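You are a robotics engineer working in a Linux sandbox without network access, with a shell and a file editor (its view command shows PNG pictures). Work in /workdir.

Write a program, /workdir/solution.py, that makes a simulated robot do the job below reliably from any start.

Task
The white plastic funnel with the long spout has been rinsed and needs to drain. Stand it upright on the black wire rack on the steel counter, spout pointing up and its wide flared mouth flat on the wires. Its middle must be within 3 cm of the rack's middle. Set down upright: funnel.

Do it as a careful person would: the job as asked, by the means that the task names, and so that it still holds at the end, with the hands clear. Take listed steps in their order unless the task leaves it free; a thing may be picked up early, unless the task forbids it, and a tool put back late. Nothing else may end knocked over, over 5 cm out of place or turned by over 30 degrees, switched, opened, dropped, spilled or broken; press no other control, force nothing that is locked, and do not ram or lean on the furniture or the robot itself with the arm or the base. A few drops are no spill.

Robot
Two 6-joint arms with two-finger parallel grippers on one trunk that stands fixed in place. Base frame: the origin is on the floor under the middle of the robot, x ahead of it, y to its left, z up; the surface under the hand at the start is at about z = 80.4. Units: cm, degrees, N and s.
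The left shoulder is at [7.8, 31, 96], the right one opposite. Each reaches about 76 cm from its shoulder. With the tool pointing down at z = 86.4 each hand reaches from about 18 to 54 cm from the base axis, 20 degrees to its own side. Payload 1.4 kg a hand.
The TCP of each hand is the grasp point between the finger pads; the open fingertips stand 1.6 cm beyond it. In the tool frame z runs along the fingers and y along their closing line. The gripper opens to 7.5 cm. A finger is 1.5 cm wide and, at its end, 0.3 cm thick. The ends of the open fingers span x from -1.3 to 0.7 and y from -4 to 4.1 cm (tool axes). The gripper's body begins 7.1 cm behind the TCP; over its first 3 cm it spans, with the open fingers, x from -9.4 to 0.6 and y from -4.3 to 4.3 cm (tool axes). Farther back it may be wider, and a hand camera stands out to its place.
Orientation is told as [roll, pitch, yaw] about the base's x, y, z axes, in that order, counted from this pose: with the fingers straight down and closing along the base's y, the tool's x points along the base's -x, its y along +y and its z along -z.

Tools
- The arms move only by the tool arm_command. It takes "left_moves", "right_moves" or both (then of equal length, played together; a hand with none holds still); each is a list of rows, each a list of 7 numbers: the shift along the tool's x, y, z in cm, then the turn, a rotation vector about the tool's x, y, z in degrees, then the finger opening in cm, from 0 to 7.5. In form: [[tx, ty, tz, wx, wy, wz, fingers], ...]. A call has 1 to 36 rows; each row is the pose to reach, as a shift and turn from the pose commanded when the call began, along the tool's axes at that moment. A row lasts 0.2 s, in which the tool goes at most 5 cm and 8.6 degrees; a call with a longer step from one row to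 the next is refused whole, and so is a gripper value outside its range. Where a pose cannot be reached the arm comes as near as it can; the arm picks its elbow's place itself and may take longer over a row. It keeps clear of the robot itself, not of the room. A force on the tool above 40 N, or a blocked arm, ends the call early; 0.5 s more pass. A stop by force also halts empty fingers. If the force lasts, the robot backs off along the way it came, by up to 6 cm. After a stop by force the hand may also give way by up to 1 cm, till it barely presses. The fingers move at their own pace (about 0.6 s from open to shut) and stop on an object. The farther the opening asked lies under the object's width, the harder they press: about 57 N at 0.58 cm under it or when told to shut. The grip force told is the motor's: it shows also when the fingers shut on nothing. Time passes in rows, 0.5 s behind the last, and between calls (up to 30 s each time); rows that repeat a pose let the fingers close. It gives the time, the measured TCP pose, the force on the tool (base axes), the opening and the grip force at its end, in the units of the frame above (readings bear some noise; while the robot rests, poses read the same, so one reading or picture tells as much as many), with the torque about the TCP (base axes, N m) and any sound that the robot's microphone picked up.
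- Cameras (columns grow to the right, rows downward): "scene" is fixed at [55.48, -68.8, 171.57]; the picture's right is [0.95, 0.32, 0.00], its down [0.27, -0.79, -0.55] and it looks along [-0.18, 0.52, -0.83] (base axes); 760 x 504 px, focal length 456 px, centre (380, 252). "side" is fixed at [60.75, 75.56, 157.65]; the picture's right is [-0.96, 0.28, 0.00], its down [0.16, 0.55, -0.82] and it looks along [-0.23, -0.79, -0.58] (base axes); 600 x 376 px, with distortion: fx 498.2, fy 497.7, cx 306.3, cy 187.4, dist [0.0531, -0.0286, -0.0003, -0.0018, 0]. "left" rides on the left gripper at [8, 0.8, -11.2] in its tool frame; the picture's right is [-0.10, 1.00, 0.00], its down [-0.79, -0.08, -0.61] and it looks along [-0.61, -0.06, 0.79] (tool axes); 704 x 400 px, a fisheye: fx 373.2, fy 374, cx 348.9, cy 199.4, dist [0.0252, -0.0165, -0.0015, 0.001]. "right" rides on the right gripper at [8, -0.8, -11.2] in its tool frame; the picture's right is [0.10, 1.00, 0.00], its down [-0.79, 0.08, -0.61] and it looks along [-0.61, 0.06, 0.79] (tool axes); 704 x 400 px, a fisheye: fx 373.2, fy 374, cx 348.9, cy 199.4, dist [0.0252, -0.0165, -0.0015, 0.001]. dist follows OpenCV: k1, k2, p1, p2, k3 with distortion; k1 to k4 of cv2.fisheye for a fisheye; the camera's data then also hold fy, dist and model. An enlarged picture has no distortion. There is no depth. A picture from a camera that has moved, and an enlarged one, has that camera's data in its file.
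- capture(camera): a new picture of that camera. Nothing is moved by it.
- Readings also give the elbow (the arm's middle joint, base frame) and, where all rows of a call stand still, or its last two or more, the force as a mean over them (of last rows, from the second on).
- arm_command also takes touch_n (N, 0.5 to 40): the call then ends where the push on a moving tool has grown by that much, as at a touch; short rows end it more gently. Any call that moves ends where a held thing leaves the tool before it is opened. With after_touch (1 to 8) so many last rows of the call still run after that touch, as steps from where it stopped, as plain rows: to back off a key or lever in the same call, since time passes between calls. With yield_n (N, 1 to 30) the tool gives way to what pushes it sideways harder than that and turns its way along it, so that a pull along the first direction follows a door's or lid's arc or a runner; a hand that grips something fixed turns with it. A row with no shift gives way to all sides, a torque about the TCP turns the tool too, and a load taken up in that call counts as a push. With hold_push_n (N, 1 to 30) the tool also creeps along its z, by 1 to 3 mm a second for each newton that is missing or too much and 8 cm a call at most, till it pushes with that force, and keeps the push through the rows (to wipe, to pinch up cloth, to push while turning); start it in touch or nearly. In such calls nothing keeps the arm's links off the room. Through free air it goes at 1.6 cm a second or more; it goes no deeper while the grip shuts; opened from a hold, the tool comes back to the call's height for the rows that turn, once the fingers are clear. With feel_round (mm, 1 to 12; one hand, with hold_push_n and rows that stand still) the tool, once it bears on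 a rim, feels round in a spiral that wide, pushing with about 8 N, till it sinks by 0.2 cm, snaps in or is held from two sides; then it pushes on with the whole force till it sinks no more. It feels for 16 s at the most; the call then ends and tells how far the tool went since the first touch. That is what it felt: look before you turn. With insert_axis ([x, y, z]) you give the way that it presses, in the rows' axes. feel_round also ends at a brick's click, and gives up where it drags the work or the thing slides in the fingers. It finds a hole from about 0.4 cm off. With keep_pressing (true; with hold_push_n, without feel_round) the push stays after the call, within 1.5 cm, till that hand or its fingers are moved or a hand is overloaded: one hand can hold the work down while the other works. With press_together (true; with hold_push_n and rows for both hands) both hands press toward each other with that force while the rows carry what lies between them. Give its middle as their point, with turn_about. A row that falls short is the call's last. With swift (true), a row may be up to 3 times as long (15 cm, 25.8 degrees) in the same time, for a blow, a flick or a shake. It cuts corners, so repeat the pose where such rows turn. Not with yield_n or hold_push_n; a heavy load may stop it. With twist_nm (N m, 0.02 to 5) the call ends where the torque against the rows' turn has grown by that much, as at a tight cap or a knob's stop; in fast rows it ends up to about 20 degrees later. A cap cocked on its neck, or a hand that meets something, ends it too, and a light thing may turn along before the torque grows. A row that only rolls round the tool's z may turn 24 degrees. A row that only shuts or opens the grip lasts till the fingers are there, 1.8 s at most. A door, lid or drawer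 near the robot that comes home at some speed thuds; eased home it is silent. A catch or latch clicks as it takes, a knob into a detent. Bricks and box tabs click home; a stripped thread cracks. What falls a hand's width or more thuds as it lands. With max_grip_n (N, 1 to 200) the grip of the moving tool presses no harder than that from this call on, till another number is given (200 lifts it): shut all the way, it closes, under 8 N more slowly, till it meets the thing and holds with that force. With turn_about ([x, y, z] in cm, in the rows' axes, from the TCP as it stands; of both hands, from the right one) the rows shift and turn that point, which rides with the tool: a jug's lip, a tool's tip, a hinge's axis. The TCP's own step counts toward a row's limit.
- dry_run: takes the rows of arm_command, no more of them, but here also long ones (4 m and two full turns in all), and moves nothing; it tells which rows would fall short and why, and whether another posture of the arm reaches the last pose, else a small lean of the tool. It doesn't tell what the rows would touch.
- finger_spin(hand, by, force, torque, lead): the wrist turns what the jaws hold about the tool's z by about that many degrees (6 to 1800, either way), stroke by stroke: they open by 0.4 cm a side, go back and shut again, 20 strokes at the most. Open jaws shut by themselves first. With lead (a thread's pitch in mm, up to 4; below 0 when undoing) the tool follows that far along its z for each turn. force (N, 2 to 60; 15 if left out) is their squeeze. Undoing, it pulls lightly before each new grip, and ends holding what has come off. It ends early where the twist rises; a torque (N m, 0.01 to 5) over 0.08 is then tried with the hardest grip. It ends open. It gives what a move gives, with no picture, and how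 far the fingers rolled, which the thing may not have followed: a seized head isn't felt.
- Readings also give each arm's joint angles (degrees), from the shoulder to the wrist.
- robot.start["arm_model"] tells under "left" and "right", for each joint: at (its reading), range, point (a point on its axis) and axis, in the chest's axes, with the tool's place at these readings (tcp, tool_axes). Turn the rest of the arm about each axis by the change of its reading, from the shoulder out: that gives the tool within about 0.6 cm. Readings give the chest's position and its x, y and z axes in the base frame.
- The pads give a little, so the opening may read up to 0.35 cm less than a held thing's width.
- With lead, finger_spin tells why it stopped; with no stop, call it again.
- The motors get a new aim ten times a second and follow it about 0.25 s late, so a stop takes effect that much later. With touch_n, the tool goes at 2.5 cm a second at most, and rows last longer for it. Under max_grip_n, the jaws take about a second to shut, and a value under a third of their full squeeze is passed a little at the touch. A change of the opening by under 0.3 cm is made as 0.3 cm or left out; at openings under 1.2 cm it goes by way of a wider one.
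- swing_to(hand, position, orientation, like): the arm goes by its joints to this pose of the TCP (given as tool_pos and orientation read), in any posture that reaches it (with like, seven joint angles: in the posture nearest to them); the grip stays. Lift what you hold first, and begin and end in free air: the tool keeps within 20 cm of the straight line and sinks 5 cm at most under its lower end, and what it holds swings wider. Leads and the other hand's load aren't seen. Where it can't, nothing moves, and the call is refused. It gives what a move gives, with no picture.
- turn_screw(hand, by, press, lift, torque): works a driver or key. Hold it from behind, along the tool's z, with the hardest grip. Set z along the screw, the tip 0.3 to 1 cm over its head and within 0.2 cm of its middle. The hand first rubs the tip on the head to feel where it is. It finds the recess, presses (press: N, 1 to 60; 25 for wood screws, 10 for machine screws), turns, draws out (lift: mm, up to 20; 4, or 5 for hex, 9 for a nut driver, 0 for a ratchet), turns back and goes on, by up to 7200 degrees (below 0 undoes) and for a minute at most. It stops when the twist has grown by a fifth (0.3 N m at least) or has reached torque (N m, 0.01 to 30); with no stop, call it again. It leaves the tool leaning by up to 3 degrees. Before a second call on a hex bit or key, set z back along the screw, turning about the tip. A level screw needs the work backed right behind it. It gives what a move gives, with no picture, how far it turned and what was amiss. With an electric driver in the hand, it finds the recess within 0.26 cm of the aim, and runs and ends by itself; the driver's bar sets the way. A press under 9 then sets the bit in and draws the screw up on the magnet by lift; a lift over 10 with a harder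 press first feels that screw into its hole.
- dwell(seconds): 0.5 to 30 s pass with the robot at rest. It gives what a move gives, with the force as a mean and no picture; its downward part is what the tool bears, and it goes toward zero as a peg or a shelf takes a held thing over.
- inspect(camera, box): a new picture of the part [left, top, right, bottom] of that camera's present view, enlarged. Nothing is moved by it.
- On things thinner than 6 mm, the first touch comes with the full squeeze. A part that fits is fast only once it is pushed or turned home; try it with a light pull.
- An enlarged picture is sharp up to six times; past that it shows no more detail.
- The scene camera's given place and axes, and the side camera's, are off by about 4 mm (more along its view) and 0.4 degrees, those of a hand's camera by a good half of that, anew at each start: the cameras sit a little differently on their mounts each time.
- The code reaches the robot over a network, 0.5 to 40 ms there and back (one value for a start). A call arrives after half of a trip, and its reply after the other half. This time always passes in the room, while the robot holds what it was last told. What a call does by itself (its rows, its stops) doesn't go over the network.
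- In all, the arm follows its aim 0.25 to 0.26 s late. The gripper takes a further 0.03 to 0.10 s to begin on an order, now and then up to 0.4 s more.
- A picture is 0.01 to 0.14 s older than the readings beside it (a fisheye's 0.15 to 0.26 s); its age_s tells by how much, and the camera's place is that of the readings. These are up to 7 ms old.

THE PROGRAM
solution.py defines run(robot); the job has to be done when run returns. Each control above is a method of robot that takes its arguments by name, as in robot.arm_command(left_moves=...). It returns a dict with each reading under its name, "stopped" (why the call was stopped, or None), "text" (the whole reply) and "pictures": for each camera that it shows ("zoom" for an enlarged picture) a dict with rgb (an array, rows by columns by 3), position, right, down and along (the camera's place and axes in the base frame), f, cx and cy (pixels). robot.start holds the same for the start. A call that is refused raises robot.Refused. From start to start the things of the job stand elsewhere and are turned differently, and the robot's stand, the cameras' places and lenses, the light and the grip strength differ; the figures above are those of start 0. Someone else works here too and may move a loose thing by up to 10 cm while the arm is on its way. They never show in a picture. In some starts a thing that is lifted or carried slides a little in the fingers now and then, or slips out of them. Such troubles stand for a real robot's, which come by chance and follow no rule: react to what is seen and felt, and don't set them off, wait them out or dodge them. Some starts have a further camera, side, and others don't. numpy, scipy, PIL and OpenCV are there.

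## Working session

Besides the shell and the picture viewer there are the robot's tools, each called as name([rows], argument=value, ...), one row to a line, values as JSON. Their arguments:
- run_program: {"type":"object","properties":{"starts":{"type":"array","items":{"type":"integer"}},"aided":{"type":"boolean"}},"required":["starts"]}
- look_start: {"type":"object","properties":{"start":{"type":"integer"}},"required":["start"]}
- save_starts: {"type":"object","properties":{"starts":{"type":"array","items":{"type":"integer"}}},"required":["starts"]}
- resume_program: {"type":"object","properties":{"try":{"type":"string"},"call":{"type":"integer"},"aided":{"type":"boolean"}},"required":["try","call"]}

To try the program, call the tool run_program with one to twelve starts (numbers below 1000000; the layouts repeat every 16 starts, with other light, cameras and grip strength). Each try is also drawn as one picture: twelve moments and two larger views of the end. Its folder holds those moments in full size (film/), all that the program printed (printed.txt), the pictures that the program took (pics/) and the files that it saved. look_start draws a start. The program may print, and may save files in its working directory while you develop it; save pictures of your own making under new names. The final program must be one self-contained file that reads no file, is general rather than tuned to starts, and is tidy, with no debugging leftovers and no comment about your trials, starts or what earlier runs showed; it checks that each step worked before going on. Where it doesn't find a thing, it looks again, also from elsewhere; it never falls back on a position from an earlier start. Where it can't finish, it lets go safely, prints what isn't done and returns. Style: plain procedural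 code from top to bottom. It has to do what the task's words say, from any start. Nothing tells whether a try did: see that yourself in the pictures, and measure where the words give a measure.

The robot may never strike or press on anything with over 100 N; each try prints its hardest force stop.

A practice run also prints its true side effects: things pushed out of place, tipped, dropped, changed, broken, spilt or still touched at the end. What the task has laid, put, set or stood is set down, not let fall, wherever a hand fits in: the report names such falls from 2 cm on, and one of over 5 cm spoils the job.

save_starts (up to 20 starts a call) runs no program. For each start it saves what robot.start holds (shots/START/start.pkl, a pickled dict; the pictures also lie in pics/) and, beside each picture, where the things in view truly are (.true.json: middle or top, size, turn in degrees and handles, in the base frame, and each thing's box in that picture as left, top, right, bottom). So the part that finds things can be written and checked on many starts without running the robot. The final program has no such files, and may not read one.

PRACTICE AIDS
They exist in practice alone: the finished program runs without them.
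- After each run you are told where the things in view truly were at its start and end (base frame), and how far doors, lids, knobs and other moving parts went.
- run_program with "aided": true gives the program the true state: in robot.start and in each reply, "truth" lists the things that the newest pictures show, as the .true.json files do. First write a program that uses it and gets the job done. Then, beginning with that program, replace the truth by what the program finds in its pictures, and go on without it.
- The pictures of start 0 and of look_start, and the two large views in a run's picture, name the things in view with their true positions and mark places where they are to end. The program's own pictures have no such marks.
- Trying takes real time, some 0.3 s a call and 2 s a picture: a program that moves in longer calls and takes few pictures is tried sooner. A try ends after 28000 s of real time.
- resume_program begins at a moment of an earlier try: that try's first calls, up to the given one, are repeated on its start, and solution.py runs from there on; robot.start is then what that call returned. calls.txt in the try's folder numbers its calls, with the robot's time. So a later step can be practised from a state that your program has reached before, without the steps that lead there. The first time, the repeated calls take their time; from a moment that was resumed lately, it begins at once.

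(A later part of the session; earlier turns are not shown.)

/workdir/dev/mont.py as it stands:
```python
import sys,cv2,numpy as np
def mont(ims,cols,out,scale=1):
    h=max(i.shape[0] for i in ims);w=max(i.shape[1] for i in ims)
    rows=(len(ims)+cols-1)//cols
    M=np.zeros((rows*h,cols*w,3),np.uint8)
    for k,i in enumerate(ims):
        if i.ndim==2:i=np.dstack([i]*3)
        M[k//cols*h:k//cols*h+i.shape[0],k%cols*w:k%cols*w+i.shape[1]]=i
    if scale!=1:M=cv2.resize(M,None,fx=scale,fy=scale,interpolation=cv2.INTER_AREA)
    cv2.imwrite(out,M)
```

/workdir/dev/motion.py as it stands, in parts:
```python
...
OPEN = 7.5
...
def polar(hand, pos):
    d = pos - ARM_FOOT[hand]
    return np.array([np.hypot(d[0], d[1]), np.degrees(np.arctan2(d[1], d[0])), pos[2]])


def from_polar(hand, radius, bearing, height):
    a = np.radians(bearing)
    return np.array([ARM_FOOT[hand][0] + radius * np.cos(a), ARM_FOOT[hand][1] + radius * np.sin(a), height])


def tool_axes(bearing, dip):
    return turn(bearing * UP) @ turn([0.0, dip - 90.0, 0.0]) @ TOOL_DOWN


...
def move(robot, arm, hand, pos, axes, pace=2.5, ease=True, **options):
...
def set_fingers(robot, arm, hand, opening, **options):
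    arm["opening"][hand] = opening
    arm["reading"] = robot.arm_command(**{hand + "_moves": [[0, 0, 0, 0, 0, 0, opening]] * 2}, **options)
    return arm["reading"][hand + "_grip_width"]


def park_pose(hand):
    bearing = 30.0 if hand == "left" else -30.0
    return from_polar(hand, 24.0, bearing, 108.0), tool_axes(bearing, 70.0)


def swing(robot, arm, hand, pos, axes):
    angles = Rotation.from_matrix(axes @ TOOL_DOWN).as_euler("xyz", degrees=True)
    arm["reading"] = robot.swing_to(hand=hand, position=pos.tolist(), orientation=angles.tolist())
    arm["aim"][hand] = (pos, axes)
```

run_program(starts=[8,0,3,4,6,13], aided=true)

```text
start 8: the program ran to its end; ended at 46 s after 46 calls; force stops 0; side effects: stuffing funnel tipped; stuffing funnel was dropped, not set down; stuffing funnel was let fall 8 cm into its place; picture: runs/005_start8/film.png
truly, at the start (base frame, cm): stuffing funnel middle [47.0, 13.0, 90.0], turned -90.0 degrees; cooling rack middle [40.1, -19.2, 81.3], turned 97.0 degrees; steel mixing bowl middle [47.0, 13.0, 84.9], turned -90.0 degrees
truly, at the end (base frame, cm): stuffing funnel middle [40.4, 12.9, 89.9], turned -93.0 degrees; cooling rack middle [40.1, -19.2, 81.3], turned 97.0 degrees; bench scraper middle [46.3, -62.8, 81.6], turned 175.0 degrees; steel mixing bowl middle [46.9, 12.5, 84.9], turned -90.0 degrees; plastic sheet middle [38.6, -72.5, 79.3], its own corners [[25.2, -56.2, 74.4], [27.5, -86.0, 71.1], [58.0, -88.3, 82.0], [60.8, -58.4, 81.0]], 63% lying open
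park 2.5 right [26.89, -42.17, 107.96] [-0.4, -19.9, -30.2] w 7.5 F [0.5, 0.0, -0.4] | fun [47.0, 13.0, 90.0] 0 rack [40.1, -19.2, 81.3] 97.0 
pre 8.8 left [39.74, 16.04, 94.43] [-0.1, -68.4, -22.2] w 7.5 F [2.4, -1.0, 2.5] | fun [47.0, 13.0, 90.0] 0 rack [40.1, -19.2, 81.3] 97.0 
at 11.1 left [47.84, 12.76, 94.28] [0.1, -68.4, -22.6] w 7.5 F [-3.2, 1.8, -0.1] | fun [47.0, 13.0, 90.0] 0 rack [40.1, -19.2, 81.3] 97.0 
shut 12.7 left [47.87, 12.74, 94.29] [0.2, -68.4, -22.7] w 3.49 F [-2.4, 2.3, -0.4] | fun [47.2, 13.4, 89.9] 7 rack [40.1, -19.2, 81.3] 97.0 
lift 15.2 left [48.0, 12.76, 104.22] [0.0, -67.5, -22.4] w 0.0 F [-0.1, 0.8, 0.5] | fun [47.0, 11.7, 89.9] 10 rack [40.1, -19.2, 81.3] 97.0 stopped in row 8 (left hand): the held thing left the tool; the commanded pose is now the measured one
back 18.5 left [39.9, 15.99, 106.5] [0.0, -68.5, -22.3] w 7.47 F [2.6, -1.5, 1.4] | fun [47.0, 11.7, 89.9] 10 rack [40.1, -19.2, 81.3] 97.0 
park 24.0 left [26.78, 41.92, 107.97] [-0.1, -20.2, 29.7] w 7.47 F [-1.1, -2.4, -2.4] | fun [47.0, 11.7, 89.9] 10 rack [40.1, -19.2, 81.3] 97.0 
pre 30.4 left [39.86, 14.94, 94.29] [-0.1, -68.4, -23.7] w 7.47 F [-0.2, -0.6, 2.9] | fun [47.0, 11.7, 89.9] 10 rack [40.1, -19.2, 81.3] 97.0 
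at 32.6 left [47.82, 11.46, 94.05] [-0.1, -68.4, -24.1] w 7.47 F [-5.2, 2.9, 1.7] | fun [47.0, 11.7, 89.9] 10 rack [40.1, -19.2, 81.3] 97.0 
shut 34.5 left [47.87, 11.37, 94.08] [0.0, -68.4, -24.1] w 3.56 F [-2.9, 2.2, 0.1] | fun [47.3, 12.4, 90.0] 5 rack [40.1, -19.2, 81.3] 97.0 
lift 37.4 left [47.93, 11.34, 104.2] [0.1, -67.3, -24.2] w 0.0 F [-0.6, -0.8, -0.2] | fun [40.5, 12.9, 90.0] 46 rack [40.1, -19.2, 81.3] 97.0 stopped in row 8 (left hand): the held thing left the tool; the commanded pose is now the measured one
back 40.7 left [39.98, 14.85, 106.53] [0.1, -68.6, -24.0] w 7.5 F [2.0, -2.8, 1.3] | fun [40.4, 12.9, 89.9] 46 rack [40.1, -19.2, 81.3] 97.0 
park 46.2 left [26.83, 41.93, 107.96] [-0.1, -20.1, 29.7] w 7.5 F [-1.2, -2.1, -2.9] | fun [40.4, 12.9, 89.9] 46 rack [40.1, -19.2, 81.3] 97.0 
LYING

start 0: the program ran to its end; ended at 183 s after 207 calls; force stops 0; side effects: none; picture: runs/005_start0/film.png
truly, at the start (base frame, cm): stuffing funnel middle [47.0, 18.0, 90.0], turned -90.0 degrees; cooling rack middle [46.9, -26.4, 81.3], turned 73.0 degrees; steel mixing bowl middle [47.0, 18.0, 84.9], turned -90.0 degrees
truly, at the end (base frame, cm): stuffing funnel middle [49.3, -25.6, 90.7], turned -125.0 degrees; cooling rack middle [46.9, -26.4, 81.3], turned 73.0 degrees; bench scraper middle [46.6, -57.9, 81.6], turned 175.0 degrees; plastic sheet middle [38.5, -67.5, 79.4], its own corners [[25.5, -50.9, 74.5], [27.2, -81.2, 71.3], [58.0, -83.4, 82.2], [60.8, -53.3, 81.0]], 63% lying open; steel mixing bowl middle [47.0, 18.0, 84.9], turned -90.0 degrees
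9.07, -26.18, 94.82] [-1.1, -72.8, 6.1] w 3.54 F [-0.9, -0.2, 6.5] | fun [48.7, -26.0, 91.1] 5 rack [46.9, -26.4, 81.3] 73.0 
back 144.9 right [39.28, -27.05, 94.3] [-0.2, -68.6, 5.1] w 7.49 F [2.7, 2.0, -0.6] | fun [49.2, -25.7, 90.7] 0 rack [46.9, -26.4, 81.3] 73.0 
park 150.2 right [26.87, -41.89, 107.97] [0.0, -19.9, -29.7] w 7.49 F [-2.3, 2.5, -4.5] | fun [49.2, -25.7, 90.7] 0 rack [46.9, -26.4, 81.3] 73.0 
pre 155.8 right [41.36, -26.52, 95.18] [0.0, -68.4, 5.5] w 7.49 F [-1.8, -1.2, 3.0] | fun [49.2, -25.7, 90.7] 0 rack [46.9, -26.4, 81.3] 73.0 
at 157.9 right [49.99, -25.74, 94.72] [-0.1, -68.0, 5.8] w 7.49 F [-3.7, -1.1, -0.1] | fun [49.2, -25.7, 90.7] 0 rack [46.9, -26.4, 81.3] 73.0 
shut 159.5 right [50.12, -25.72, 94.88] [-0.9, -68.3, 6.4] w 3.48 F [-2.4, -0.7, 0.4] | fun [49.3, -25.8, 90.9] 2 rack [46.9, -26.4, 81.3] 73.0 
lift 161.5 right [50.11, -25.73, 103.93] [-0.4, -66.4, 6.0] w 3.48 F [0.2, -0.9, -3.3] | fun [49.1, -25.7, 99.9] 3 rack [46.9, -26.4, 81.3] 73.0 
carry 162.4 right [48.1, -26.17, 104.85] [-0.3, -67.5, 5.4] w 3.48 F [4.0, 0.0, 0.9] | fun [47.1, -25.9, 100.8] 3 rack [46.9, -26.4, 81.3] 73.0 
low 164.0 right [47.77, -26.17, 97.51] [-0.3, -67.2, 5.4] w 3.48 F [-0.4, 1.5, 3.0] | fun [46.8, -25.9, 93.5] 3 rack [46.9, -26.4, 81.3] 73.0 
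   dn 97.0 [47.72, -26.21, 97.0] -67.1 [-0.1, 1.3, 1.1] [([46.8, -26.0, 93.0], 3)] 
   dn 96.5 [47.75, -26.24, 96.46] -67.1 [-0.6, 0.3, 1.3] [([46.8, -26.0, 92.5], 3)] 
   dn 96.0 [47.74, -26.22, 95.97] -67.1 [3.8, 0.9, 2.0] [([46.8, -26.0, 92.0], 3)] 
   dn 95.5 [47.76, -26.24, 95.53] -67.2 [0.1, 1.1, 1.5] [([46.8, -26.0, 91.5], 3)] 
   dn 95.0 [47.81, -26.24, 94.98] -67.2 [2.6, 1.3, 0.8] [([46.9, -26.0, 91.0], 3)] 
   dn 94.5 [47.95, -26.23, 94.92] -68.0 [0.0, 1.2, 2.0] [([47.1, -26.0, 90.9], 2)] 
   dn 94.0 [48.24, -26.17, 94.92] -68.9 [-0.9, -0.1, 3.7] [([47.4, -26.0, 90.9], 2)] 
   dn 93.5 [48.45, -26.18, 94.94] -69.9 [-0.4, 1.2, 4.9] [([47.8, -26.0, 91.0], 3)] 
   dn 93.0 [48.75, -26.18, 94.96] -71.0 [-0.9, 0.2, 5.1] [([48.1, -25.9, 91.0], 4)] 
   dn 92.5 [49.0, -26.12, 95.03] -72.2 [-1.6, 0.1, 6.7] [([48.4, -25.9, 91.1], 4)] 
   dn 92.0 [49.23, -26.12, 95.06] -73.3 [-1.1, 0.7, 7.1] [([48.8, -25.9, 91.1], 5)] 
down 174.4 right [49.23, -26.12, 95.06] [-0.7, -73.3, 5.6] w 3.48 F [-1.1, 0.7, 7.1] | fun [48.8, -25.9, 91.1] 5 rack [46.9, -26.4, 81.3] 73.0 
back 178.1 right [39.32, -27.04, 94.41] [-0.2, -68.7, 5.0] w 7.49 F [6.0, 1.6, -0.5] | fun [49.3, -25.6, 90.7] 0 rack [46.9, -26.4, 81.3] 73.0

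start 3: the program ran to its end; ended at 42 s after 47 calls; force stops 0; side effects: none; picture: runs/005_start3/film.png
truly, at the start (base frame, cm): stuffing funnel middle [67.0, 8.0, 90.0], turned -90.0 degrees; cooling rack middle [66.0, -33.0, 81.3], turned 67.0 degrees
truly, at the end (base frame, cm): stuffing funnel middle [67.5, -32.5, 90.7], turned -121.0 degrees; cooling rack middle [66.0, -33.0, 81.3], turned 67.0 degrees
park 2.5 right [26.87, -42.07, 108.02] [-0.1, -20.0, -30.2] w 7.51 F [2.8, 0.5, 2.2] | fun [67.0, 8.0, 90.0] 0 rack [66.0, -33.0, 81.3] 67.0 
pre 10.7 right [60.01, 3.57, 94.07] [0.7, -77.4, 30.9] w 7.51 F [-5.3, -4.6, 0.2] | fun [67.0, 8.0, 90.0] 0 rack [66.0, -33.0, 81.3] 67.0 
at 12.9 right [67.81, 8.45, 94.66] [0.8, -78.6, 30.8] w 7.51 F [-8.2, -5.5, 0.3] | fun [67.0, 8.0, 90.0] 0 rack [66.0, -33.0, 81.3] 67.0 
shut 14.2 right [67.94, 8.33, 94.8] [-0.7, -78.7, 32.3] w 3.4 F [-8.1, -4.6, 0.7] | fun [66.8, 8.4, 90.0] 1 rack [66.0, -33.0, 81.3] 67.0 
lift 16.4 right [66.76, 7.67, 102.7] [-0.6, -75.9, 32.3] w 3.4 F [8.6, 3.7, -1.4] | fun [65.5, 7.6, 97.8] 3 rack [66.0, -33.0, 81.3] 67.0 
carry 21.6 right [67.05, -32.8, 103.59] [-0.9, -75.9, -1.8] w 3.4 F [5.6, 0.6, -1.0] | fun [66.0, -32.4, 99.0] 3 rack [66.0, -33.0, 81.3] 67.0 
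low 23.2 right [66.87, -32.92, 97.62] [-1.0, -77.3, -1.7] w 3.4 F [0.8, 0.6, 0.2] | fun [65.9, -32.5, 93.1] 1 rack [66.0, -33.0, 81.3] 67.0 
   dn 97.0 [66.87, -32.92, 97.18] -77.4 [-0.2, -0.4, 1.6] [([65.9, -32.5, 92.6], 1)] 
   dn 96.5 [66.87, -32.87, 96.63] -77.4 [1.8, -0.5, 2.5] [([65.9, -32.5, 92.1], 1)] 
   dn 96.0 [66.91, -32.95, 96.13] -77.4 [1.2, 0.9, 1.7] [([65.9, -32.5, 91.6], 1)] 
   dn 95.5 [66.83, -32.96, 95.53] -77.3 [-3.5, 1.7, 2.4] [([65.9, -32.5, 91.0], 2)] 
   dn 95.0 [66.92, -32.92, 95.37] -77.8 [0.0, 0.7, 1.5] [([66.0, -32.5, 90.8], 1)] 
   dn 94.5 [67.03, -32.97, 95.29] -78.5 [0.0, 0.3, 1.9] [([66.2, -32.5, 90.8], 0)] 
   dn 94.0 [67.13, -32.98, 95.28] -79.1 [0.1, 0.2, 3.2] [([66.4, -32.5, 90.8], 0)] 
   dn 93.5 [67.3, -32.99, 95.33] -80.1 [-1.1, 0.7, 4.0] [([66.6, -32.5, 90.8], 1)] 
   dn 93.0 [67.44, -32.99, 95.35] -81.0 [-0.8, -0.5, 4.8] [([66.8, -32.5, 90.9], 2)] 
   dn 92.5 [67.53, -33.0, 95.37] -81.7 [0.3, -0.4, 4.7] [([67.0, -32.5, 90.9], 3)] 
   dn 92.0 [67.68, -33.05, 95.37] -82.6 [-4.7, 0.4, 6.3] [([67.1, -32.5, 90.9], 3)] 
down 33.5 right [67.68, -33.05, 95.37] [-1.8, -82.6, -1.0] w 3.4 F [-4.7, 0.4, 6.3] | fun [67.1, -32.5, 90.9] 3 rack [66.0, -33.0, 81.3] 67.0 
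back 36.6 right [58.04, -32.5, 93.44] [-0.6, -77.2, -2.3] w 7.45 F [4.6, 1.4, -0.6] | fun [67.5, -32.5, 90.7] 0 rack [66.0, -33.0, 81.3] 67.0 
park 42.3 right [26.75, -41.9, 107.87] [0.2, -20.1, -30.1] w 7.45 F [-1.4, 3.5, -4.8] | fun [67.5, -32.5, 90.7] 0 rack [66.0, -33.0, 81.3] 67.0

start 4: the program ran to its end; ended at 108 s after 133 calls; force stops 0; side effects: none; picture: runs/005_start4/film.png
truly, at the start (base frame, cm): stuffing funnel middle [52.0, 13.0, 90.0], turned -90.0 degrees; cooling rack middle [59.6, -26.0, 81.3], turned -105.0 degrees; steel mixing bowl middle [52.0, 13.0, 84.9], turned -90.0 degrees
truly, at the end (base frame, cm): stuffing funnel middle [61.5, -26.4, 90.7], turned -122.0 degrees; cooling rack middle [59.6, -26.0, 81.3], turned -105.0 degrees; bench scraper middle [50.7, -62.9, 81.6], turned 176.0 degrees; plastic sheet middle [43.5, -72.5, 79.4], its own corners [[29.6, -56.2, 74.5], [32.9, -86.0, 71.5], [63.1, -88.2, 82.0], [65.8, -58.4, 81.1]], 64% lying open
51.85, -26.7, 93.69] [-0.9, -67.3, 5.0] w 7.5 F [6.9, 0.0, -1.6] | fun [62.6, -26.2, 90.7] 0 rack [59.6, -26.0, 81.3] -105.0 
park 75.1 right [26.84, -41.88, 107.97] [-0.1, -20.2, -29.7] w 7.5 F [-1.8, 1.4, -3.2] | fun [62.6, -26.2, 90.7] 0 rack [59.6, -26.0, 81.3] -105.0 
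pre 80.8 right [54.6, -26.81, 95.03] [-0.1, -68.2, 3.6] w 7.5 F [-1.2, -0.8, 1.3] | fun [62.6, -26.2, 90.7] 0 rack [59.6, -26.0, 81.3] -105.0 
at 83.0 right [63.52, -26.24, 95.09] [-0.1, -68.7, 3.6] w 7.5 F [-9.2, 0.2, 0.5] | fun [62.6, -26.2, 90.7] 0 rack [59.6, -26.0, 81.3] -105.0 
shut 84.3 right [63.53, -26.19, 95.13] [0.0, -68.7, 3.7] w 3.45 F [-3.3, 0.8, 0.8] | fun [62.7, -26.6, 90.7] 0 rack [59.6, -26.0, 81.3] -105.0 
lift 86.2 right [63.47, -26.18, 103.14] [0.0, -65.9, 3.7] w 3.45 F [0.0, 0.1, -4.0] | fun [62.4, -26.6, 98.7] 3 rack [59.6, -26.0, 81.3] -105.0 
carry 87.2 right [60.54, -26.12, 103.9] [0.0, -66.1, 4.0] w 3.45 F [6.4, -0.5, 1.8] | fun [59.5, -26.5, 99.5] 3 rack [59.6, -26.0, 81.3] -105.0 
low 88.7 right [60.49, -26.04, 97.65] [0.1, -67.5, 4.0] w 3.45 F [-1.8, -0.1, 2.7] | fun [59.5, -26.4, 93.3] 1 rack [59.6, -26.0, 81.3] -105.0 
   dn 97.0 [60.46, -26.01, 97.11] -67.4 [0.0, 0.1, 2.1] [([59.4, -26.4, 92.8], 1)] 
   dn 96.5 [60.5, -26.05, 96.7] -67.5 [0.5, 0.1, 3.2] [([59.5, -26.4, 92.4], 1)] 
   dn 96.0 [60.53, -26.03, 96.14] -67.5 [-0.9, 0.4, 1.6] [([59.5, -26.4, 91.8], 1)] 
   dn 95.5 [60.55, -26.01, 95.67] -67.4 [-0.8, 0.3, 2.1] [([59.6, -26.4, 91.4], 1)] 
   dn 95.0 [60.59, -26.0, 95.2] -67.4 [0.5, -0.2, 2.0] [([59.6, -26.4, 90.9], 1)] 
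   dn 94.5 [60.7, -26.03, 95.13] -68.1 [-1.1, 0.2, 1.7] [([59.8, -26.3, 90.8], 1)] 
   dn 94.0 [60.81, -26.03, 95.06] -68.8 [0.8, -0.2, 2.6] [([59.9, -26.3, 90.7], 0)] 
   dn 93.5 [61.02, -25.98, 95.13] -69.7 [-0.3, -0.7, 5.0] [([60.2, -26.3, 90.8], 1)] 
   dn 93.0 [61.26, -25.99, 95.19] -70.7 [0.1, -0.5, 4.0] [([60.5, -26.3, 90.9], 2)] 
   dn 92.5 [61.4, -25.93, 95.23] -71.4 [-1.8, -0.6, 4.5] [([60.7, -26.3, 90.9], 2)] 
   dn 92.0 [61.6, -25.94, 95.25] -72.4 [-3.0, 1.4, 7.4] [([61.0, -26.3, 91.0], 3)] 
down 98.8 right [61.6, -25.94, 95.25] [0.1, -72.4, 4.0] w 3.45 F [-3.0, 1.4, 7.4] | fun [61.0, -26.3, 91.0] 3 rack [59.6, -26.0, 81.3] -105.0 
back 102.2 right [51.67, -26.59, 92.95] [0.0, -71.7, 4.1] w 7.46 F [4.8, 0.3, -0.2] | fun [61.5, -26.4, 90.7] 0 rack [59.6, -26.0, 81.3] -105.0 
park 107.7 right [25.84, -41.97, 105.21] [2.7, -23.6, -31.1] w 7.46 F [1.3, 1.4, 0.0] | fun [61.5, -26.4, 90.7] 0 rack [59.6, -26.0, 81.3] -105.0

start 6: the program ran to its end; ended at 77 s after 88 calls; force stops 0; side effects: none; picture: runs/005_start6/film.png
truly, at the start (base frame, cm): stuffing funnel middle [67.0, 13.0, 90.0], turned -90.0 degrees; cooling rack middle [60.4, -30.8, 81.3], turned 85.0 degrees; steel mixing bowl middle [67.0, 13.0, 84.9], turned -90.0 degrees
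truly, at the end (base frame, cm): stuffing funnel middle [61.7, -30.6, 90.7], turned -130.0 degrees; cooling rack middle [60.4, -30.8, 81.3], turned 85.0 degrees
t [49.64, -18.68, 92.85] [-0.1, -76.6, -47.8] w 7.49 F [4.1, -3.4, -1.1] | fun [55.8, -25.9, 90.7] 0 rack [60.4, -30.8, 81.3] 85.0 
park 43.9 left [27.07, 42.15, 108.05] [0.0, -20.2, 29.8] w 7.49 F [1.9, -0.2, 0.1] | fun [55.8, -25.9, 90.7] 0 rack [60.4, -30.8, 81.3] 85.0 
pre 49.6 right [47.95, -26.57, 95.12] [-0.5, -68.2, 5.3] w 7.5 F [-1.6, 0.2, 3.3] | fun [55.8, -25.9, 90.7] 0 rack [60.4, -30.8, 81.3] 85.0 
at 51.8 right [56.63, -25.95, 95.01] [-0.5, -68.4, 5.2] w 7.5 F [-4.2, -0.2, 0.2] | fun [55.8, -25.9, 90.7] 0 rack [60.4, -30.8, 81.3] 85.0 
shut 53.1 right [56.66, -25.92, 95.0] [-0.2, -68.2, 4.9] w 3.43 F [-3.4, 0.1, -0.2] | fun [55.8, -26.0, 90.8] 1 rack [60.4, -30.8, 81.3] 85.0 
lift 55.1 right [56.58, -25.81, 103.58] [-0.2, -66.2, 5.0] w 3.43 F [0.0, -0.3, -5.9] | fun [55.5, -26.0, 99.3] 2 rack [60.4, -30.8, 81.3] 85.0 
carry 56.4 right [60.96, -30.63, 104.71] [-0.3, -67.4, -0.3] w 3.43 F [-9.7, -0.3, -4.3] | fun [60.0, -30.7, 100.5] 1 rack [60.4, -30.8, 81.3] 85.0 
low 58.0 right [61.14, -30.7, 97.58] [-0.3, -67.5, -0.3] w 3.43 F [-0.9, 0.0, 1.7] | fun [60.2, -30.7, 93.3] 1 rack [60.4, -30.8, 81.3] 85.0 
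   dn 97.0 [61.12, -30.67, 97.01] -67.3 [-0.4, 0.7, 2.2] [([60.2, -30.7, 92.8], 1)] 
   dn 96.5 [61.17, -30.63, 96.64] -67.4 [1.3, 0.6, 3.8] [([60.2, -30.7, 92.4], 1)] 
   dn 96.0 [61.14, -30.69, 96.01] -67.3 [0.7, 0.3, 1.5] [([60.2, -30.7, 91.8], 1)] 
   dn 95.5 [61.21, -30.71, 95.53] -67.3 [0.8, -0.2, 0.8] [([60.3, -30.7, 91.3], 1)] 
   dn 95.0 [61.14, -30.69, 95.09] -67.4 [0.1, -0.6, 0.9] [([60.2, -30.7, 90.9], 1)] 
   dn 94.5 [61.44, -30.71, 95.02] -68.1 [0.3, -0.3, 1.9] [([60.6, -30.7, 90.8], 1)] 
   dn 94.0 [61.61, -30.74, 95.0] -68.9 [-2.8, 0.3, 2.7] [([60.8, -30.7, 90.8], 1)] 
   dn 93.5 [61.71, -30.74, 95.03] -69.6 [-0.6, -0.4, 3.2] [([61.0, -30.7, 90.8], 1)] 
   dn 93.0 [61.93, -30.74, 95.08] -70.5 [-0.6, 0.3, 3.5] [([61.2, -30.7, 90.9], 2)] 
   dn 92.5 [62.06, -30.75, 95.1] -71.4 [-0.2, -0.2, 4.4] [([61.4, -30.7, 90.9], 2)] 
   dn 92.0 [62.25, -30.7, 95.04] -72.2 [-2.1, 0.7, 4.1] [([61.6, -30.7, 90.9], 2)] 
down 68.2 right [62.25, -30.7, 95.04] [-0.5, -72.2, -0.1] w 3.43 F [-2.1, 0.7, 4.1] | fun [61.6, -30.7, 90.9] 2 rack [60.4, -30.8, 81.3] 85.0 
back 71.2 right [52.62, -30.75, 93.94] [-0.3, -67.8, -0.5] w 7.42 F [4.3, 0.5, -0.8] | fun [61.7, -30.6, 90.7] 0 rack [60.4, -30.8, 81.3] 85.0 
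park 76.5 right [26.83, -41.88, 107.92] [0.0, -20.1, -29.9] w 7.42 F [-2.1, 2.6, -5.1] | fun [61.7, -30.6, 90.7] 0 rack [60.4, -30.8, 81.3] 85.0

start 13: the program ran to its end; ended at 81 s after 88 calls; force stops 0; side effects: none; picture: runs/005_start13/film.png
truly, at the start (base frame, cm): stuffing funnel middle [57.0, 28.0, 90.0], turned -90.0 degrees; cooling rack middle [49.7, -10.0, 81.3], turned -90.0 degrees; bench scraper middle [52.4, -47.8, 81.6], turned 176.0 degrees; plastic sheet middle [48.6, -57.5, 79.4], its own corners [[34.9, -41.0, 74.6], [37.8, -71.1, 71.4], [68.1, -73.3, 82.0], [70.9, -43.4, 81.1]], 64% lying open; steel mixing bowl middle [57.0, 28.0, 84.9], turned -90.0 degrees
truly, at the end (base frame, cm): stuffing funnel middle [50.7, -11.1, 90.7], turned -147.0 degrees; cooling rack middle [49.7, -10.0, 81.3], turned -90.0 degrees; bench scraper middle [52.4, -47.8, 81.6], turned 176.0 degrees; plastic sheet middle [48.6, -57.5, 79.4], its own corners [[34.9, -41.0, 74.6], [37.8, -71.1, 71.4], [68.1, -73.3, 82.0], [70.9, -43.4, 81.1]], 64% lying open; steel mixing bowl middle [56.8, 28.3, 84.9], turned -89.0 degrees
one
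back 38.5 left [48.67, 28.09, 105.67] [0.0, -68.6, -2.5] w 7.46 F [4.1, -0.1, 1.4] | fun [57.0, 28.8, 89.9] 9 rack [49.7, -10.0, 81.3] -90.0 
park 43.2 left [26.84, 41.92, 107.94] [0.1, -20.3, 29.7] w 7.46 F [-1.9, -2.2, -4.0] | fun [57.0, 28.8, 89.9] 9 rack [49.7, -10.0, 81.3] -90.0 
pre 48.7 left [49.07, 29.07, 94.44] [-0.3, -68.3, -0.9] w 7.46 F [-0.4, 0.6, 2.5] | fun [57.0, 28.8, 89.9] 9 rack [49.7, -10.0, 81.3] -90.0 
at 50.8 left [57.82, 28.75, 94.27] [-0.3, -68.5, -0.9] w 7.46 F [-4.8, 0.9, 0.4] | fun [57.0, 28.8, 89.9] 9 rack [49.7, -10.0, 81.3] -90.0 
shut 52.1 left [57.86, 28.67, 94.24] [-0.6, -68.3, -0.7] w 3.45 F [-2.5, 0.3, 0.4] | fun [57.0, 28.5, 90.0] 2 rack [49.7, -10.0, 81.3] -90.0 
lift 54.3 left [57.87, 28.7, 103.47] [-0.5, -66.0, -0.9] w 3.45 F [0.1, 0.9, -3.6] | fun [56.8, 28.5, 99.2] 4 rack [49.7, -10.0, 81.3] -90.0 
carry 59.4 left [50.34, -10.29, 104.82] [-0.1, -67.6, -42.1] w 3.45 F [-7.1, 6.8, -3.1] | fun [49.6, -10.0, 100.4] 2 rack [49.7, -10.0, 81.3] -90.0 
low 60.9 left [50.38, -10.37, 97.87] [-0.1, -67.6, -42.1] w 3.45 F [1.1, -0.1, 2.1] | fun [49.7, -10.1, 93.5] 2 rack [49.7, -10.0, 81.3] -90.0 
   dn 97.0 [50.43, -10.34, 97.33] -67.4 [1.0, -0.8, 2.2] [([49.7, -10.1, 92.9], 2)] 
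   dn 96.5 [50.4, -10.41, 96.85] -67.5 [0.0, 0.1, 1.4] [([49.7, -10.1, 92.5], 2)] 
   dn 96.0 [50.35, -10.4, 96.35] -67.5 [0.5, -0.3, 2.1] [([49.6, -10.1, 92.0], 2)] 
   dn 95.5 [50.41, -10.45, 95.81] -67.4 [0.2, 0.2, 1.4] [([49.7, -10.1, 91.4], 2)] 
   dn 95.0 [50.39, -10.45, 95.3] -67.4 [-4.1, 4.7, 1.1] [([49.7, -10.1, 90.9], 2)] 
   dn 94.5 [50.51, -10.56, 95.26] -68.1 [0.2, 0.0, 1.8] [([49.8, -10.3, 90.9], 2)] 
   dn 94.0 [50.64, -10.68, 95.23] -68.9 [1.2, 0.0, 2.6] [([50.0, -10.4, 90.8], 1)] 
   dn 93.5 [50.69, -10.74, 95.2] -69.6 [1.2, 0.6, 3.7] [([50.1, -10.5, 90.8], 1)] 
   dn 93.0 [50.84, -10.84, 95.21] -70.4 [-0.9, 1.1, 3.1] [([50.3, -10.7, 90.9], 2)] 
   dn 92.5 [50.97, -10.96, 95.22] -71.2 [0.3, 0.5, 5.9] [([50.5, -10.8, 90.9], 2)] 
   dn 92.0 [51.1, -11.1, 95.27] -72.0 [-0.1, 0.9, 5.1] [([50.7, -11.0, 91.0], 3)] 
down 71.1 left [51.1, -11.1, 95.27] [0.7, -72.0, -42.9] w 3.45 F [-0.1, 0.9, 5.1] | fun [50.7, -11.0, 91.0] 3 rack [49.7, -10.0, 81.3] -90.0 
back 74.1 left [43.92, -4.58, 93.56] [0.1, -67.1, -42.4] w 7.45 F [3.7, -3.2, -0.3] | fun [50.7, -11.1, 90.7] 0 rack [49.7, -10.0, 81.3] -90.0 
park 81.3 left [27.0, 41.98, 107.81] [0.1, -19.7, 29.7] w 7.45 F [1.1, -2.2, -2.9] | fun [50.7, -11.1, 90.7] 0 rack [49.7, -10.0, 81.3] -90.0
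```

```bash
cd /workdir; grep -v "dn " runs/005_start13/printed.txt | head -16 | cut -c1-200; grep -h "left the\|MOVED\|stopped" runs/005_start{0,3,4,6}/printed.txt | cut -c1-300; python3 -c "
import sys,glob,pickle;sys.path.insert(0,'dev')
from mont import *
ims=[]
for run in ('005_start8','005_start13'):
  log=pickle.load(open(f'runs/{run}/log.pkl','rb'))
  ims+=[p['rgb'][...,::-1].copy() for tag,c,p,t,r in log if tag in('shut',) and c=='left']
log=pickle.load(open(f'runs/005_start8/log.pkl','rb'))
ims+=[p['rgb'][...,::-1].copy() for tag,c,p,t,r in log if c=='zoomscene'][-1:]
mont(ims,3,'dev/z.png',0.8)
"
```

```text
park 4.1 right [26.79, -42.14, 108.1] [-0.4, -20.2, -30.3] w 7.5 F [-0.2, 1.5, -0.2] | fun [57.0, 28.0, 90.0] 0 rack [49.7, -10.0, 81.3] -90.0 
pre 9.8 left [49.1, 28.45, 94.47] [-0.5, -68.4, -1.6] w 7.5 F [0.3, 0.2, 3.3] | fun [57.0, 28.0, 90.0] 0 rack [49.7, -10.0, 81.3] -90.0 
at 11.9 left [57.8, 27.94, 94.3] [-0.2, -68.5, -2.0] w 7.5 F [-7.1, 0.3, -1.0] | fun [57.0, 28.0, 90.0] 0 rack [49.7, -10.0, 81.3] -90.0 
shut 13.2 left [57.84, 27.95, 94.34] [0.1, -68.3, -2.3] w 3.42 F [-2.7, -0.1, 0.8] | fun [57.0, 28.0, 90.0] 0 rack [49.7, -10.0, 81.3] -90.0 
lift 15.9 left [58.12, 28.06, 103.86] [0.0, -66.9, -2.1] w 0.0 F [0.5, -0.1, 0.0] | fun [56.3, 27.8, 89.9] 10 rack [49.7, -10.0, 81.3] -90.0 stopped in row 8 (left hand): the held thing left the tool;
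back 19.2 left [49.42, 28.38, 106.07] [0.1, -68.3, -2.2] w 7.46 F [4.3, -0.1, 0.8] | fun [56.3, 27.8, 89.9] 10 rack [49.7, -10.0, 81.3] -90.0 
park 23.8 left [26.84, 41.94, 107.93] [-0.1, -20.4, 30.0] w 7.46 F [-2.7, -3.1, -3.7] | fun [56.3, 27.8, 89.9] 10 rack [49.7, -10.0, 81.3] -90.0 
pre 29.5 left [48.33, 28.17, 94.38] [0.0, -68.2, -2.5] w 7.46 F [-0.6, 0.9, 2.2] | fun [56.3, 27.8, 89.9] 10 rack [49.7, -10.0, 81.3] -90.0 
at 31.7 left [57.11, 27.73, 94.21] [0.0, -68.5, -2.4] w 7.46 F [-3.8, 0.5, -0.6] | fun [56.3, 27.8, 89.9] 10 rack [49.7, -10.0, 81.3] -90.0 
shut 32.8 left [57.24, 27.69, 94.22] [0.1, -68.4, -2.5] w 3.28 F [-3.0, 0.6, 0.6] | fun [56.3, 27.9, 89.9] 10 rack [49.7, -10.0, 81.3] -90.0 
lift 35.1 left [57.28, 27.7, 103.4] [0.0, -67.3, -2.5] w 0.0 F [0.2, 1.1, 1.1] | fun [57.0, 28.8, 89.9] 9 rack [49.7, -10.0, 81.3] -90.0 stopped in row 7 (left hand): the held thing left the tool; the
back 38.5 left [48.67, 28.09, 105.67] [0.0, -68.6, -2.5] w 7.46 F [4.1, -0.1, 1.4] | fun [57.0, 28.8, 89.9] 9 rack [49.7, -10.0, 81.3] -90.0 
park 43.2 left [26.84, 41.92, 107.94] [0.1, -20.3, 29.7] w 7.46 F [-1.9, -2.2, -4.0] | fun [57.0, 28.8, 89.9] 9 rack [49.7, -10.0, 81.3] -90.0 
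pre 48.7 left [49.07, 29.07, 94.44] [-0.3, -68.3, -0.9] w 7.46 F [-0.4, 0.6, 2.5] | fun [57.0, 28.8, 89.9] 9 rack [49.7, -10.0, 81.3] -90.0 
at 50.8 left [57.82, 28.75, 94.27] [-0.3, -68.5, -0.9] w 7.46 F [-4.8, 0.9, 0.4] | fun [57.0, 28.8, 89.9] 9 rack [49.7, -10.0, 81.3] -90.0 
shut 52.1 left [57.86, 28.67, 94.24] [-0.6, -68.3, -0.7] w 3.45 F [-2.5, 0.3, 0.4] | fun [57.0, 28.5, 90.0] 2 rack [49.7, -10.0, 81.3] -90.0 
MOVED
```

View /workdir/dev/z.png

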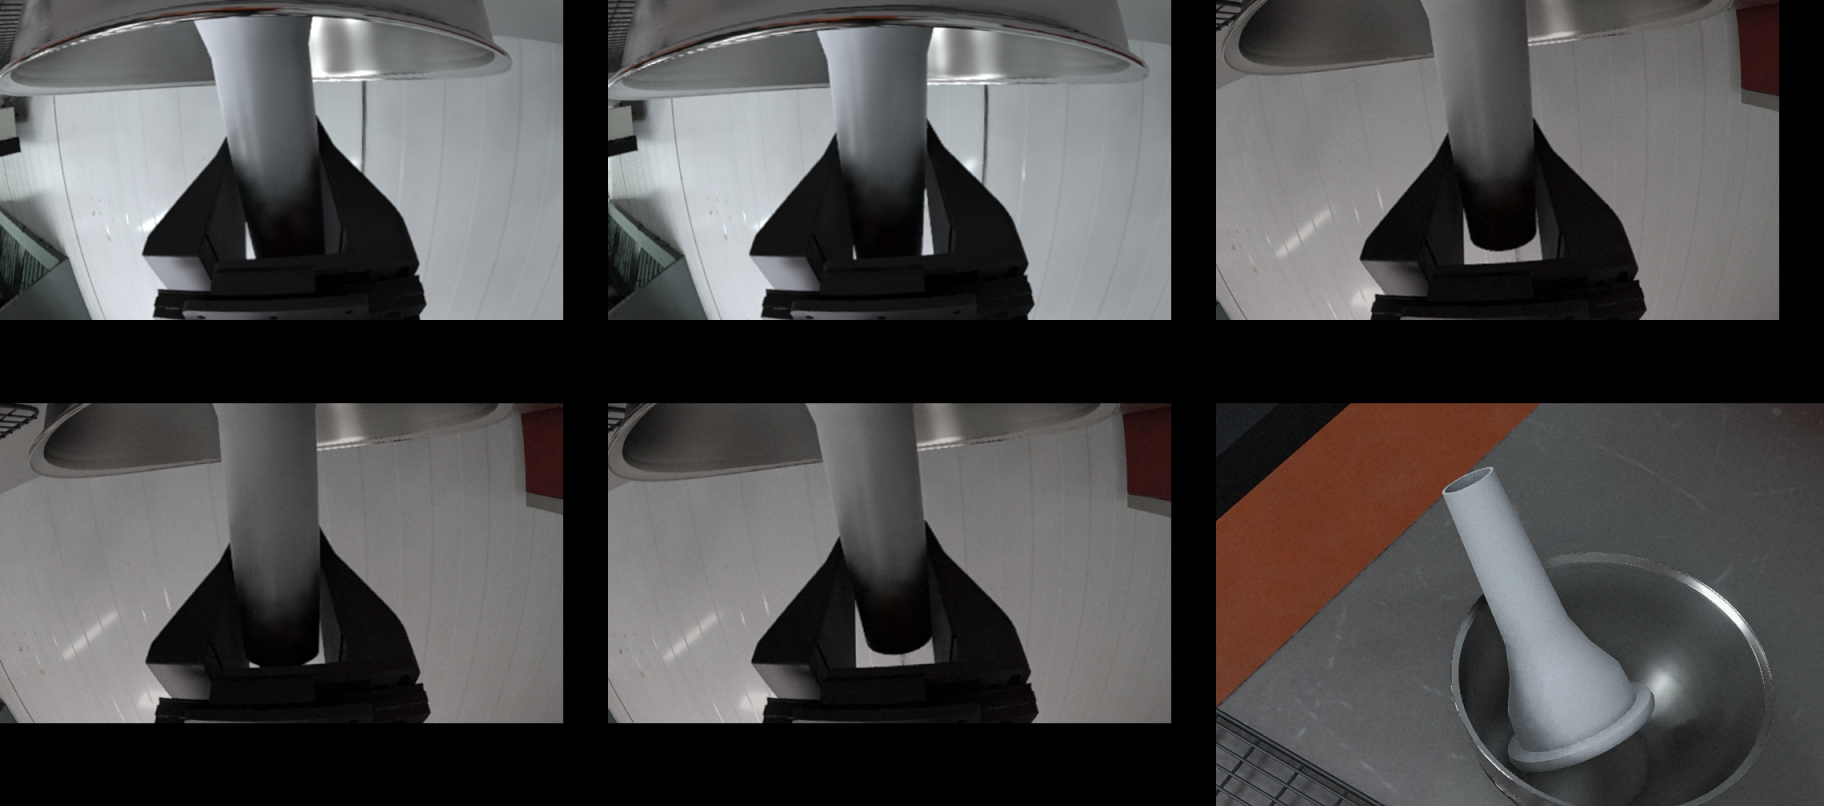

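```bash
cd /workdir; grep -B2 -A2 "MOVED" runs/005_start*/printed.txt | cut -c1-220; cat > dev/exp3.py <<'E'

def run(robot):
    arm = {"reading": robot.start, "opening": {"left": OPEN, "right": OPEN}, "aim": {}}
    T = {t['name']: t for t in robot.start['truth']}
    for hand in ("left", "right"):
        swing(robot, arm, hand, *park_pose(hand))
    hand = 'left'
    def see(tag):
        for t in robot.capture(camera='scene')['truth']: T[t['name']] = t
        f = T['stuffing funnel']; r = arm['reading']
        if tag: print(tag, r[hand + '_tool_pos'], 'w', r[hand + '_grip_width'], r[hand + '_gripper_force'], (np.array(f['centre']) - r[hand + '_tool_pos']).round(1), f['tilt'], (r['stopped'] or '')[:60])
        return np.array(f['centre'])
    dip = 22
    for force, depth in ((4, 1), (8, 1), (16, 1), (16, 2.5), (200, 2.5)):
        rf, af, z = polar(hand, see(''))
        move(robot, arm, hand, from_polar(hand, rf - 8, af, 94), tool_axes(af, dip))
        rf, af, z = polar(hand, see(''))
        move(robot, arm, hand, from_polar(hand, rf + depth, af, 94), tool_axes(af, dip), pace=1.2)
        set_fingers(robot, arm, hand, 0, max_grip_n=force)
        see(f'--- {force} {depth} shut')
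        st = move(robot, arm, hand, from_polar(hand, rf + depth, af, 105), tool_axes(af, dip), pace=1.5)
        see('lift')
        if not st:
            move(robot, arm, hand, from_polar(hand, rf + depth, af, 93.8), tool_axes(af, dip), pace=1.5)
        set_fingers(robot, arm, hand, OPEN)
E
cat dev/motion.py dev/exp3.py > solution.py
```

```text
runs/005_start4/printed.txt-park 40.8 right [26.8, -41.94, 107.98] [-0.1, -20.1, -29.9] w 7.5 F [-2.3, 2.0, -4.8] | fun [62.3, -25.5, 90.7] 0 rack [59.6, -26.0, 81.3] -105.0 
runs/005_start4/printed.txt-pre 46.5 right [54.26, -26.29, 95.12] [-0.1, -67.9, 4.5] w 7.5 F [-2.0, -0.1, 1.8] | fun [57.1, -27.4, 90.7] 0 rack [59.6, -26.0, 81.3] -105.0 
runs/005_start4/printed.txt:MOVED
runs/005_start4/printed.txt-pre 48.7 right [48.72, -27.68, 94.44] [-0.2, -67.6, 3.2] w 7.5 F [-5.4, -0.1, -0.3] | fun [57.1, -27.4, 90.7] 0 rack [59.6, -26.0, 81.3] -105.0 
runs/005_start4/printed.txt-at 50.9 right [57.98, -27.22, 95.05] [-0.2, -68.7, 3.2] w 7.5 F [-5.2, 0.3, -0.2] | fun [57.1, -27.4, 90.7] 0 rack [59.6, -26.0, 81.3] -105.0 
```

run_program(starts=[9,1,2], aided=true)

```text
start 9: the program ran to its end; ended at 67 s after 52 calls; force stops 0; side effects: none; picture: runs/006_start9/film.png
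truly, at the start (base frame, cm): stuffing funnel middle [52.0, 28.0, 90.0], turned -90.0 degrees; cooling rack middle [56.1, -10.1, 81.3], turned 150.0 degrees; steel mixing bowl middle [52.0, 28.0, 84.9], turned -90.0 degrees
truly, at the end (base frame, cm): stuffing funnel middle [52.2, 28.1, 90.0], turned -90.0 degrees; cooling rack middle [56.1, -10.1, 81.3], turned 150.0 degrees; steel mixing bowl middle [52.1, 28.0, 84.9], turned -90.0 degrees; bench scraper middle [48.0, -47.8, 81.6], turned 176.0 degrees; plastic sheet middle [43.5, -57.5, 79.4], its own corners [[30.1, -41.0, 74.5], [32.9, -70.9, 71.5], [63.1, -73.3, 82.0], [65.9, -43.4, 81.1]], 64% lying open
--- 4 1 shut [52.83, 28.04, 94.03] w 3.5 6.2 [-0.8  0.1 -4. ] 1 
lift [52.79, 28.02, 103.59] w 3.5 6.7 [-0.8  0.1 -4.1] 1 
--- 8 1 shut [52.81, 28.1, 93.98] w 3.5 10.6 [-0.8  0.  -4. ] 1 
lift [52.84, 28.06, 103.67] w 3.5 10.1 [-0.8  0.  -4.1] 2 
--- 16 1 shut [52.9, 28.07, 93.95] w 3.5 14.9 [-0.8  0.  -4. ] 1 
lift [52.83, 28.12, 103.63] w 3.5 14.5 [-0.8 -0.  -4. ] 3 
--- 16 2.5 shut [54.46, 28.0, 94.07] w 3.23 15.2 [-2.4  0.1 -4.1] 2 
lift [54.4, 28.0, 103.53] w 3.23 14.5 [-2.5  0.1 -4.1] 3 
--- 200 2.5 shut [54.36, 28.02, 94.1] w 3.23 52.6 [-2.3  0.1 -4.1] 2 
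lift [54.48, 27.97, 103.61] w 3.23 52.9 [-2.4  0.1 -4.1] 4

start 1: the program ran to its end; ended at 65 s after 51 calls; force stops 0; side effects: none; picture: runs/006_start1/film.png
truly, at the start (base frame, cm): stuffing funnel middle [52.0, 23.0, 90.0], turned -90.0 degrees; cooling rack middle [42.0, -19.7, 81.3], turned -88.0 degrees; steel mixing bowl middle [52.0, 23.0, 84.9], turned -90.0 degrees
truly, at the end (base frame, cm): stuffing funnel middle [52.6, 22.8, 89.9], turned -83.0 degrees; cooling rack middle [42.0, -19.7, 81.3], turned -88.0 degrees; steel mixing bowl middle [51.9, 23.0, 84.9], turned -90.0 degrees; bench scraper middle [47.7, -52.8, 81.6], turned 176.0 degrees; plastic sheet middle [43.5, -62.5, 79.4], its own corners [[30.2, -46.0, 74.5], [32.9, -76.0, 71.5], [63.1, -78.3, 82.0], [65.9, -48.4, 81.1]], 64% lying open
--- 4 1 shut [52.79, 22.95, 94.01] w 3.53 6.2 [-0.8  0.1 -4. ] 0 
lift [52.89, 22.84, 103.67] w 3.53 5.8 [-0.9  0.1 -4.1] 1 
--- 8 1 shut [52.79, 23.05, 93.97] w 3.47 8.4 [-0.9 -0.1 -4. ] 2 
lift [52.97, 23.07, 104.19] w 2.11 0.1 [ -1.3   0.5 -14.3] 9 stopped in row 8 (left hand): the held thing left the tool; 
--- 16 1 shut [52.47, 23.46, 93.99] w 3.47 14.6 [-0.7 -0.3 -4. ] 4 
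lift [52.43, 23.56, 103.62] w 3.19 14.9 [-0.5 -0.5 -7.5] 4 
--- 16 2.5 shut [54.95, 22.66, 94.17] w 3.29 14.8 [-2.4  0.2 -4.3] 8 
lift [54.88, 22.66, 103.65] w 3.29 14.8 [-2.6  0.2 -4.2] 11 
--- 200 2.5 shut [54.95, 22.65, 94.06] w 3.29 49.8 [-2.4  0.2 -4.2] 9 
lift [54.94, 22.6, 103.6] w 3.29 50.1 [-2.5  0.3 -4.2] 11

start 2: the program ran to its end; ended at 69 s after 52 calls; force stops 0; side effects: none; picture: runs/006_start2/film.png
truly, at the start (base frame, cm): stuffing funnel middle [52.0, 28.0, 90.0], turned -90.0 degrees; cooling rack middle [53.0, -8.9, 81.3], turned -74.0 degrees; steel mixing bowl middle [52.0, 28.0, 84.9], turned -90.0 degrees
truly, at the end (base frame, cm): stuffing funnel middle [52.0, 28.0, 90.0], turned -90.0 degrees; cooling rack middle [53.0, -8.9, 81.3], turned -74.0 degrees; steel mixing bowl middle [52.1, 28.0, 84.9], turned -90.0 degrees; bench scraper middle [43.0, -47.8, 81.6], turned 176.0 degrees; plastic sheet middle [43.5, -57.5, 79.4], its own corners [[30.3, -41.0, 74.5], [32.7, -71.0, 71.4], [63.0, -73.4, 82.0], [65.9, -43.5, 81.1]], 64% lying open
--- 4 1 shut [52.85, 28.0, 94.06] w 3.5 5.9 [-0.9  0.1 -4.1] 1 
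lift [52.89, 28.04, 103.66] w 3.5 6.4 [-1.   0.1 -4.1] 1 
--- 8 1 shut [52.96, 28.14, 94.09] w 3.46 8.5 [-1.  -0.1 -4.1] 1 
lift [52.8, 28.17, 103.57] w 3.46 8.0 [-1.1 -0.2 -4.1] 1 
--- 16 1 shut [52.67, 27.98, 94.21] w 3.42 14.3 [-0.9  0.  -4.2] 3 
lift [52.68, 28.03, 103.59] w 3.42 14.6 [-1.1 -0.  -4.2] 1 
--- 16 2.5 shut [54.44, 27.98, 94.17] w 3.12 14.0 [-2.5  0.  -4.2] 3 
lift [54.35, 27.86, 103.66] w 3.12 14.3 [-2.8  0.1 -4.2] 1 
--- 200 2.5 shut [54.34, 27.78, 94.17] w 3.15 51.2 [-2.3  0.2 -4.2] 1 
lift [54.43, 27.95, 103.87] w 3.15 51.1 [-2.6  0.1 -4.2] 1
```

save_starts(starts=[16,17,18,19,20,21,22,23,24,25,26,27,28,29,30,31])

```text
shots/16: start.pkl, pics/000_scene.true.json, pics/000_right.true.json, pics/000_left.true.json, pics/000_side.true.json
shots/17: start.pkl, pics/000_scene.true.json, pics/000_right.true.json, pics/000_left.true.json, pics/000_side.true.json
shots/18: start.pkl, pics/000_scene.true.json, pics/000_right.true.json, pics/000_left.true.json, pics/000_side.true.json
shots/19: start.pkl, pics/000_scene.true.json, pics/000_right.true.json, pics/000_left.true.json, pics/000_side.true.json
shots/20: start.pkl, pics/000_scene.true.json, pics/000_right.true.json, pics/000_left.true.json, pics/000_side.true.json
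shots/21: start.pkl, pics/000_scene.true.json, pics/000_right.true.json, pics/000_left.true.json, pics/000_side.true.json
shots/22: start.pkl, pics/000_scene.true.json, pics/000_right.true.json, pics/000_left.true.json, pics/000_side.true.json
shots/23: start.pkl, pics/000_scene.true.json, pics/000_right.true.json, pics/000_left.true.json, pics/000_side.true.json
shots/24: start.pkl, pics/000_scene.true.json, pics/000_right.true.json, pics/000_left.true.json, pics/000_side.true.json
shots/25: start.pkl, pics/000_scene.true.json, pics/000_right.true.json, pics/000_left.true.json, pics/000_side.true.json
shots/26: start.pkl, pics/000_scene.true.json, pics/000_right.true.json, pics/000_left.true.json, pics/000_side.true.json
shots/27: start.pkl, pics/000_scene.true.json, pics/000_right.true.json, pics/000_left.true.json, pics/000_side.true.json
shots/28: start.pkl, pics/000_scene.true.json, pics/000_right.true.json, pics/000_left.true.json, pics/000_side.true.json
shots/29: start.pkl, pics/000_scene.true.json, pics/000_right.true.json, pics/000_left.true.json, pics/000_side.true.json
shots/30: start.pkl, pics/000_scene.true.json, pics/000_right.true.json, pics/000_left.true.json, pics/000_side.true.json
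shots/31: start.pkl, pics/000_scene.true.json, pics/000_right.true.json, pics/000_left.true.json, pics/000_side.true.json
```

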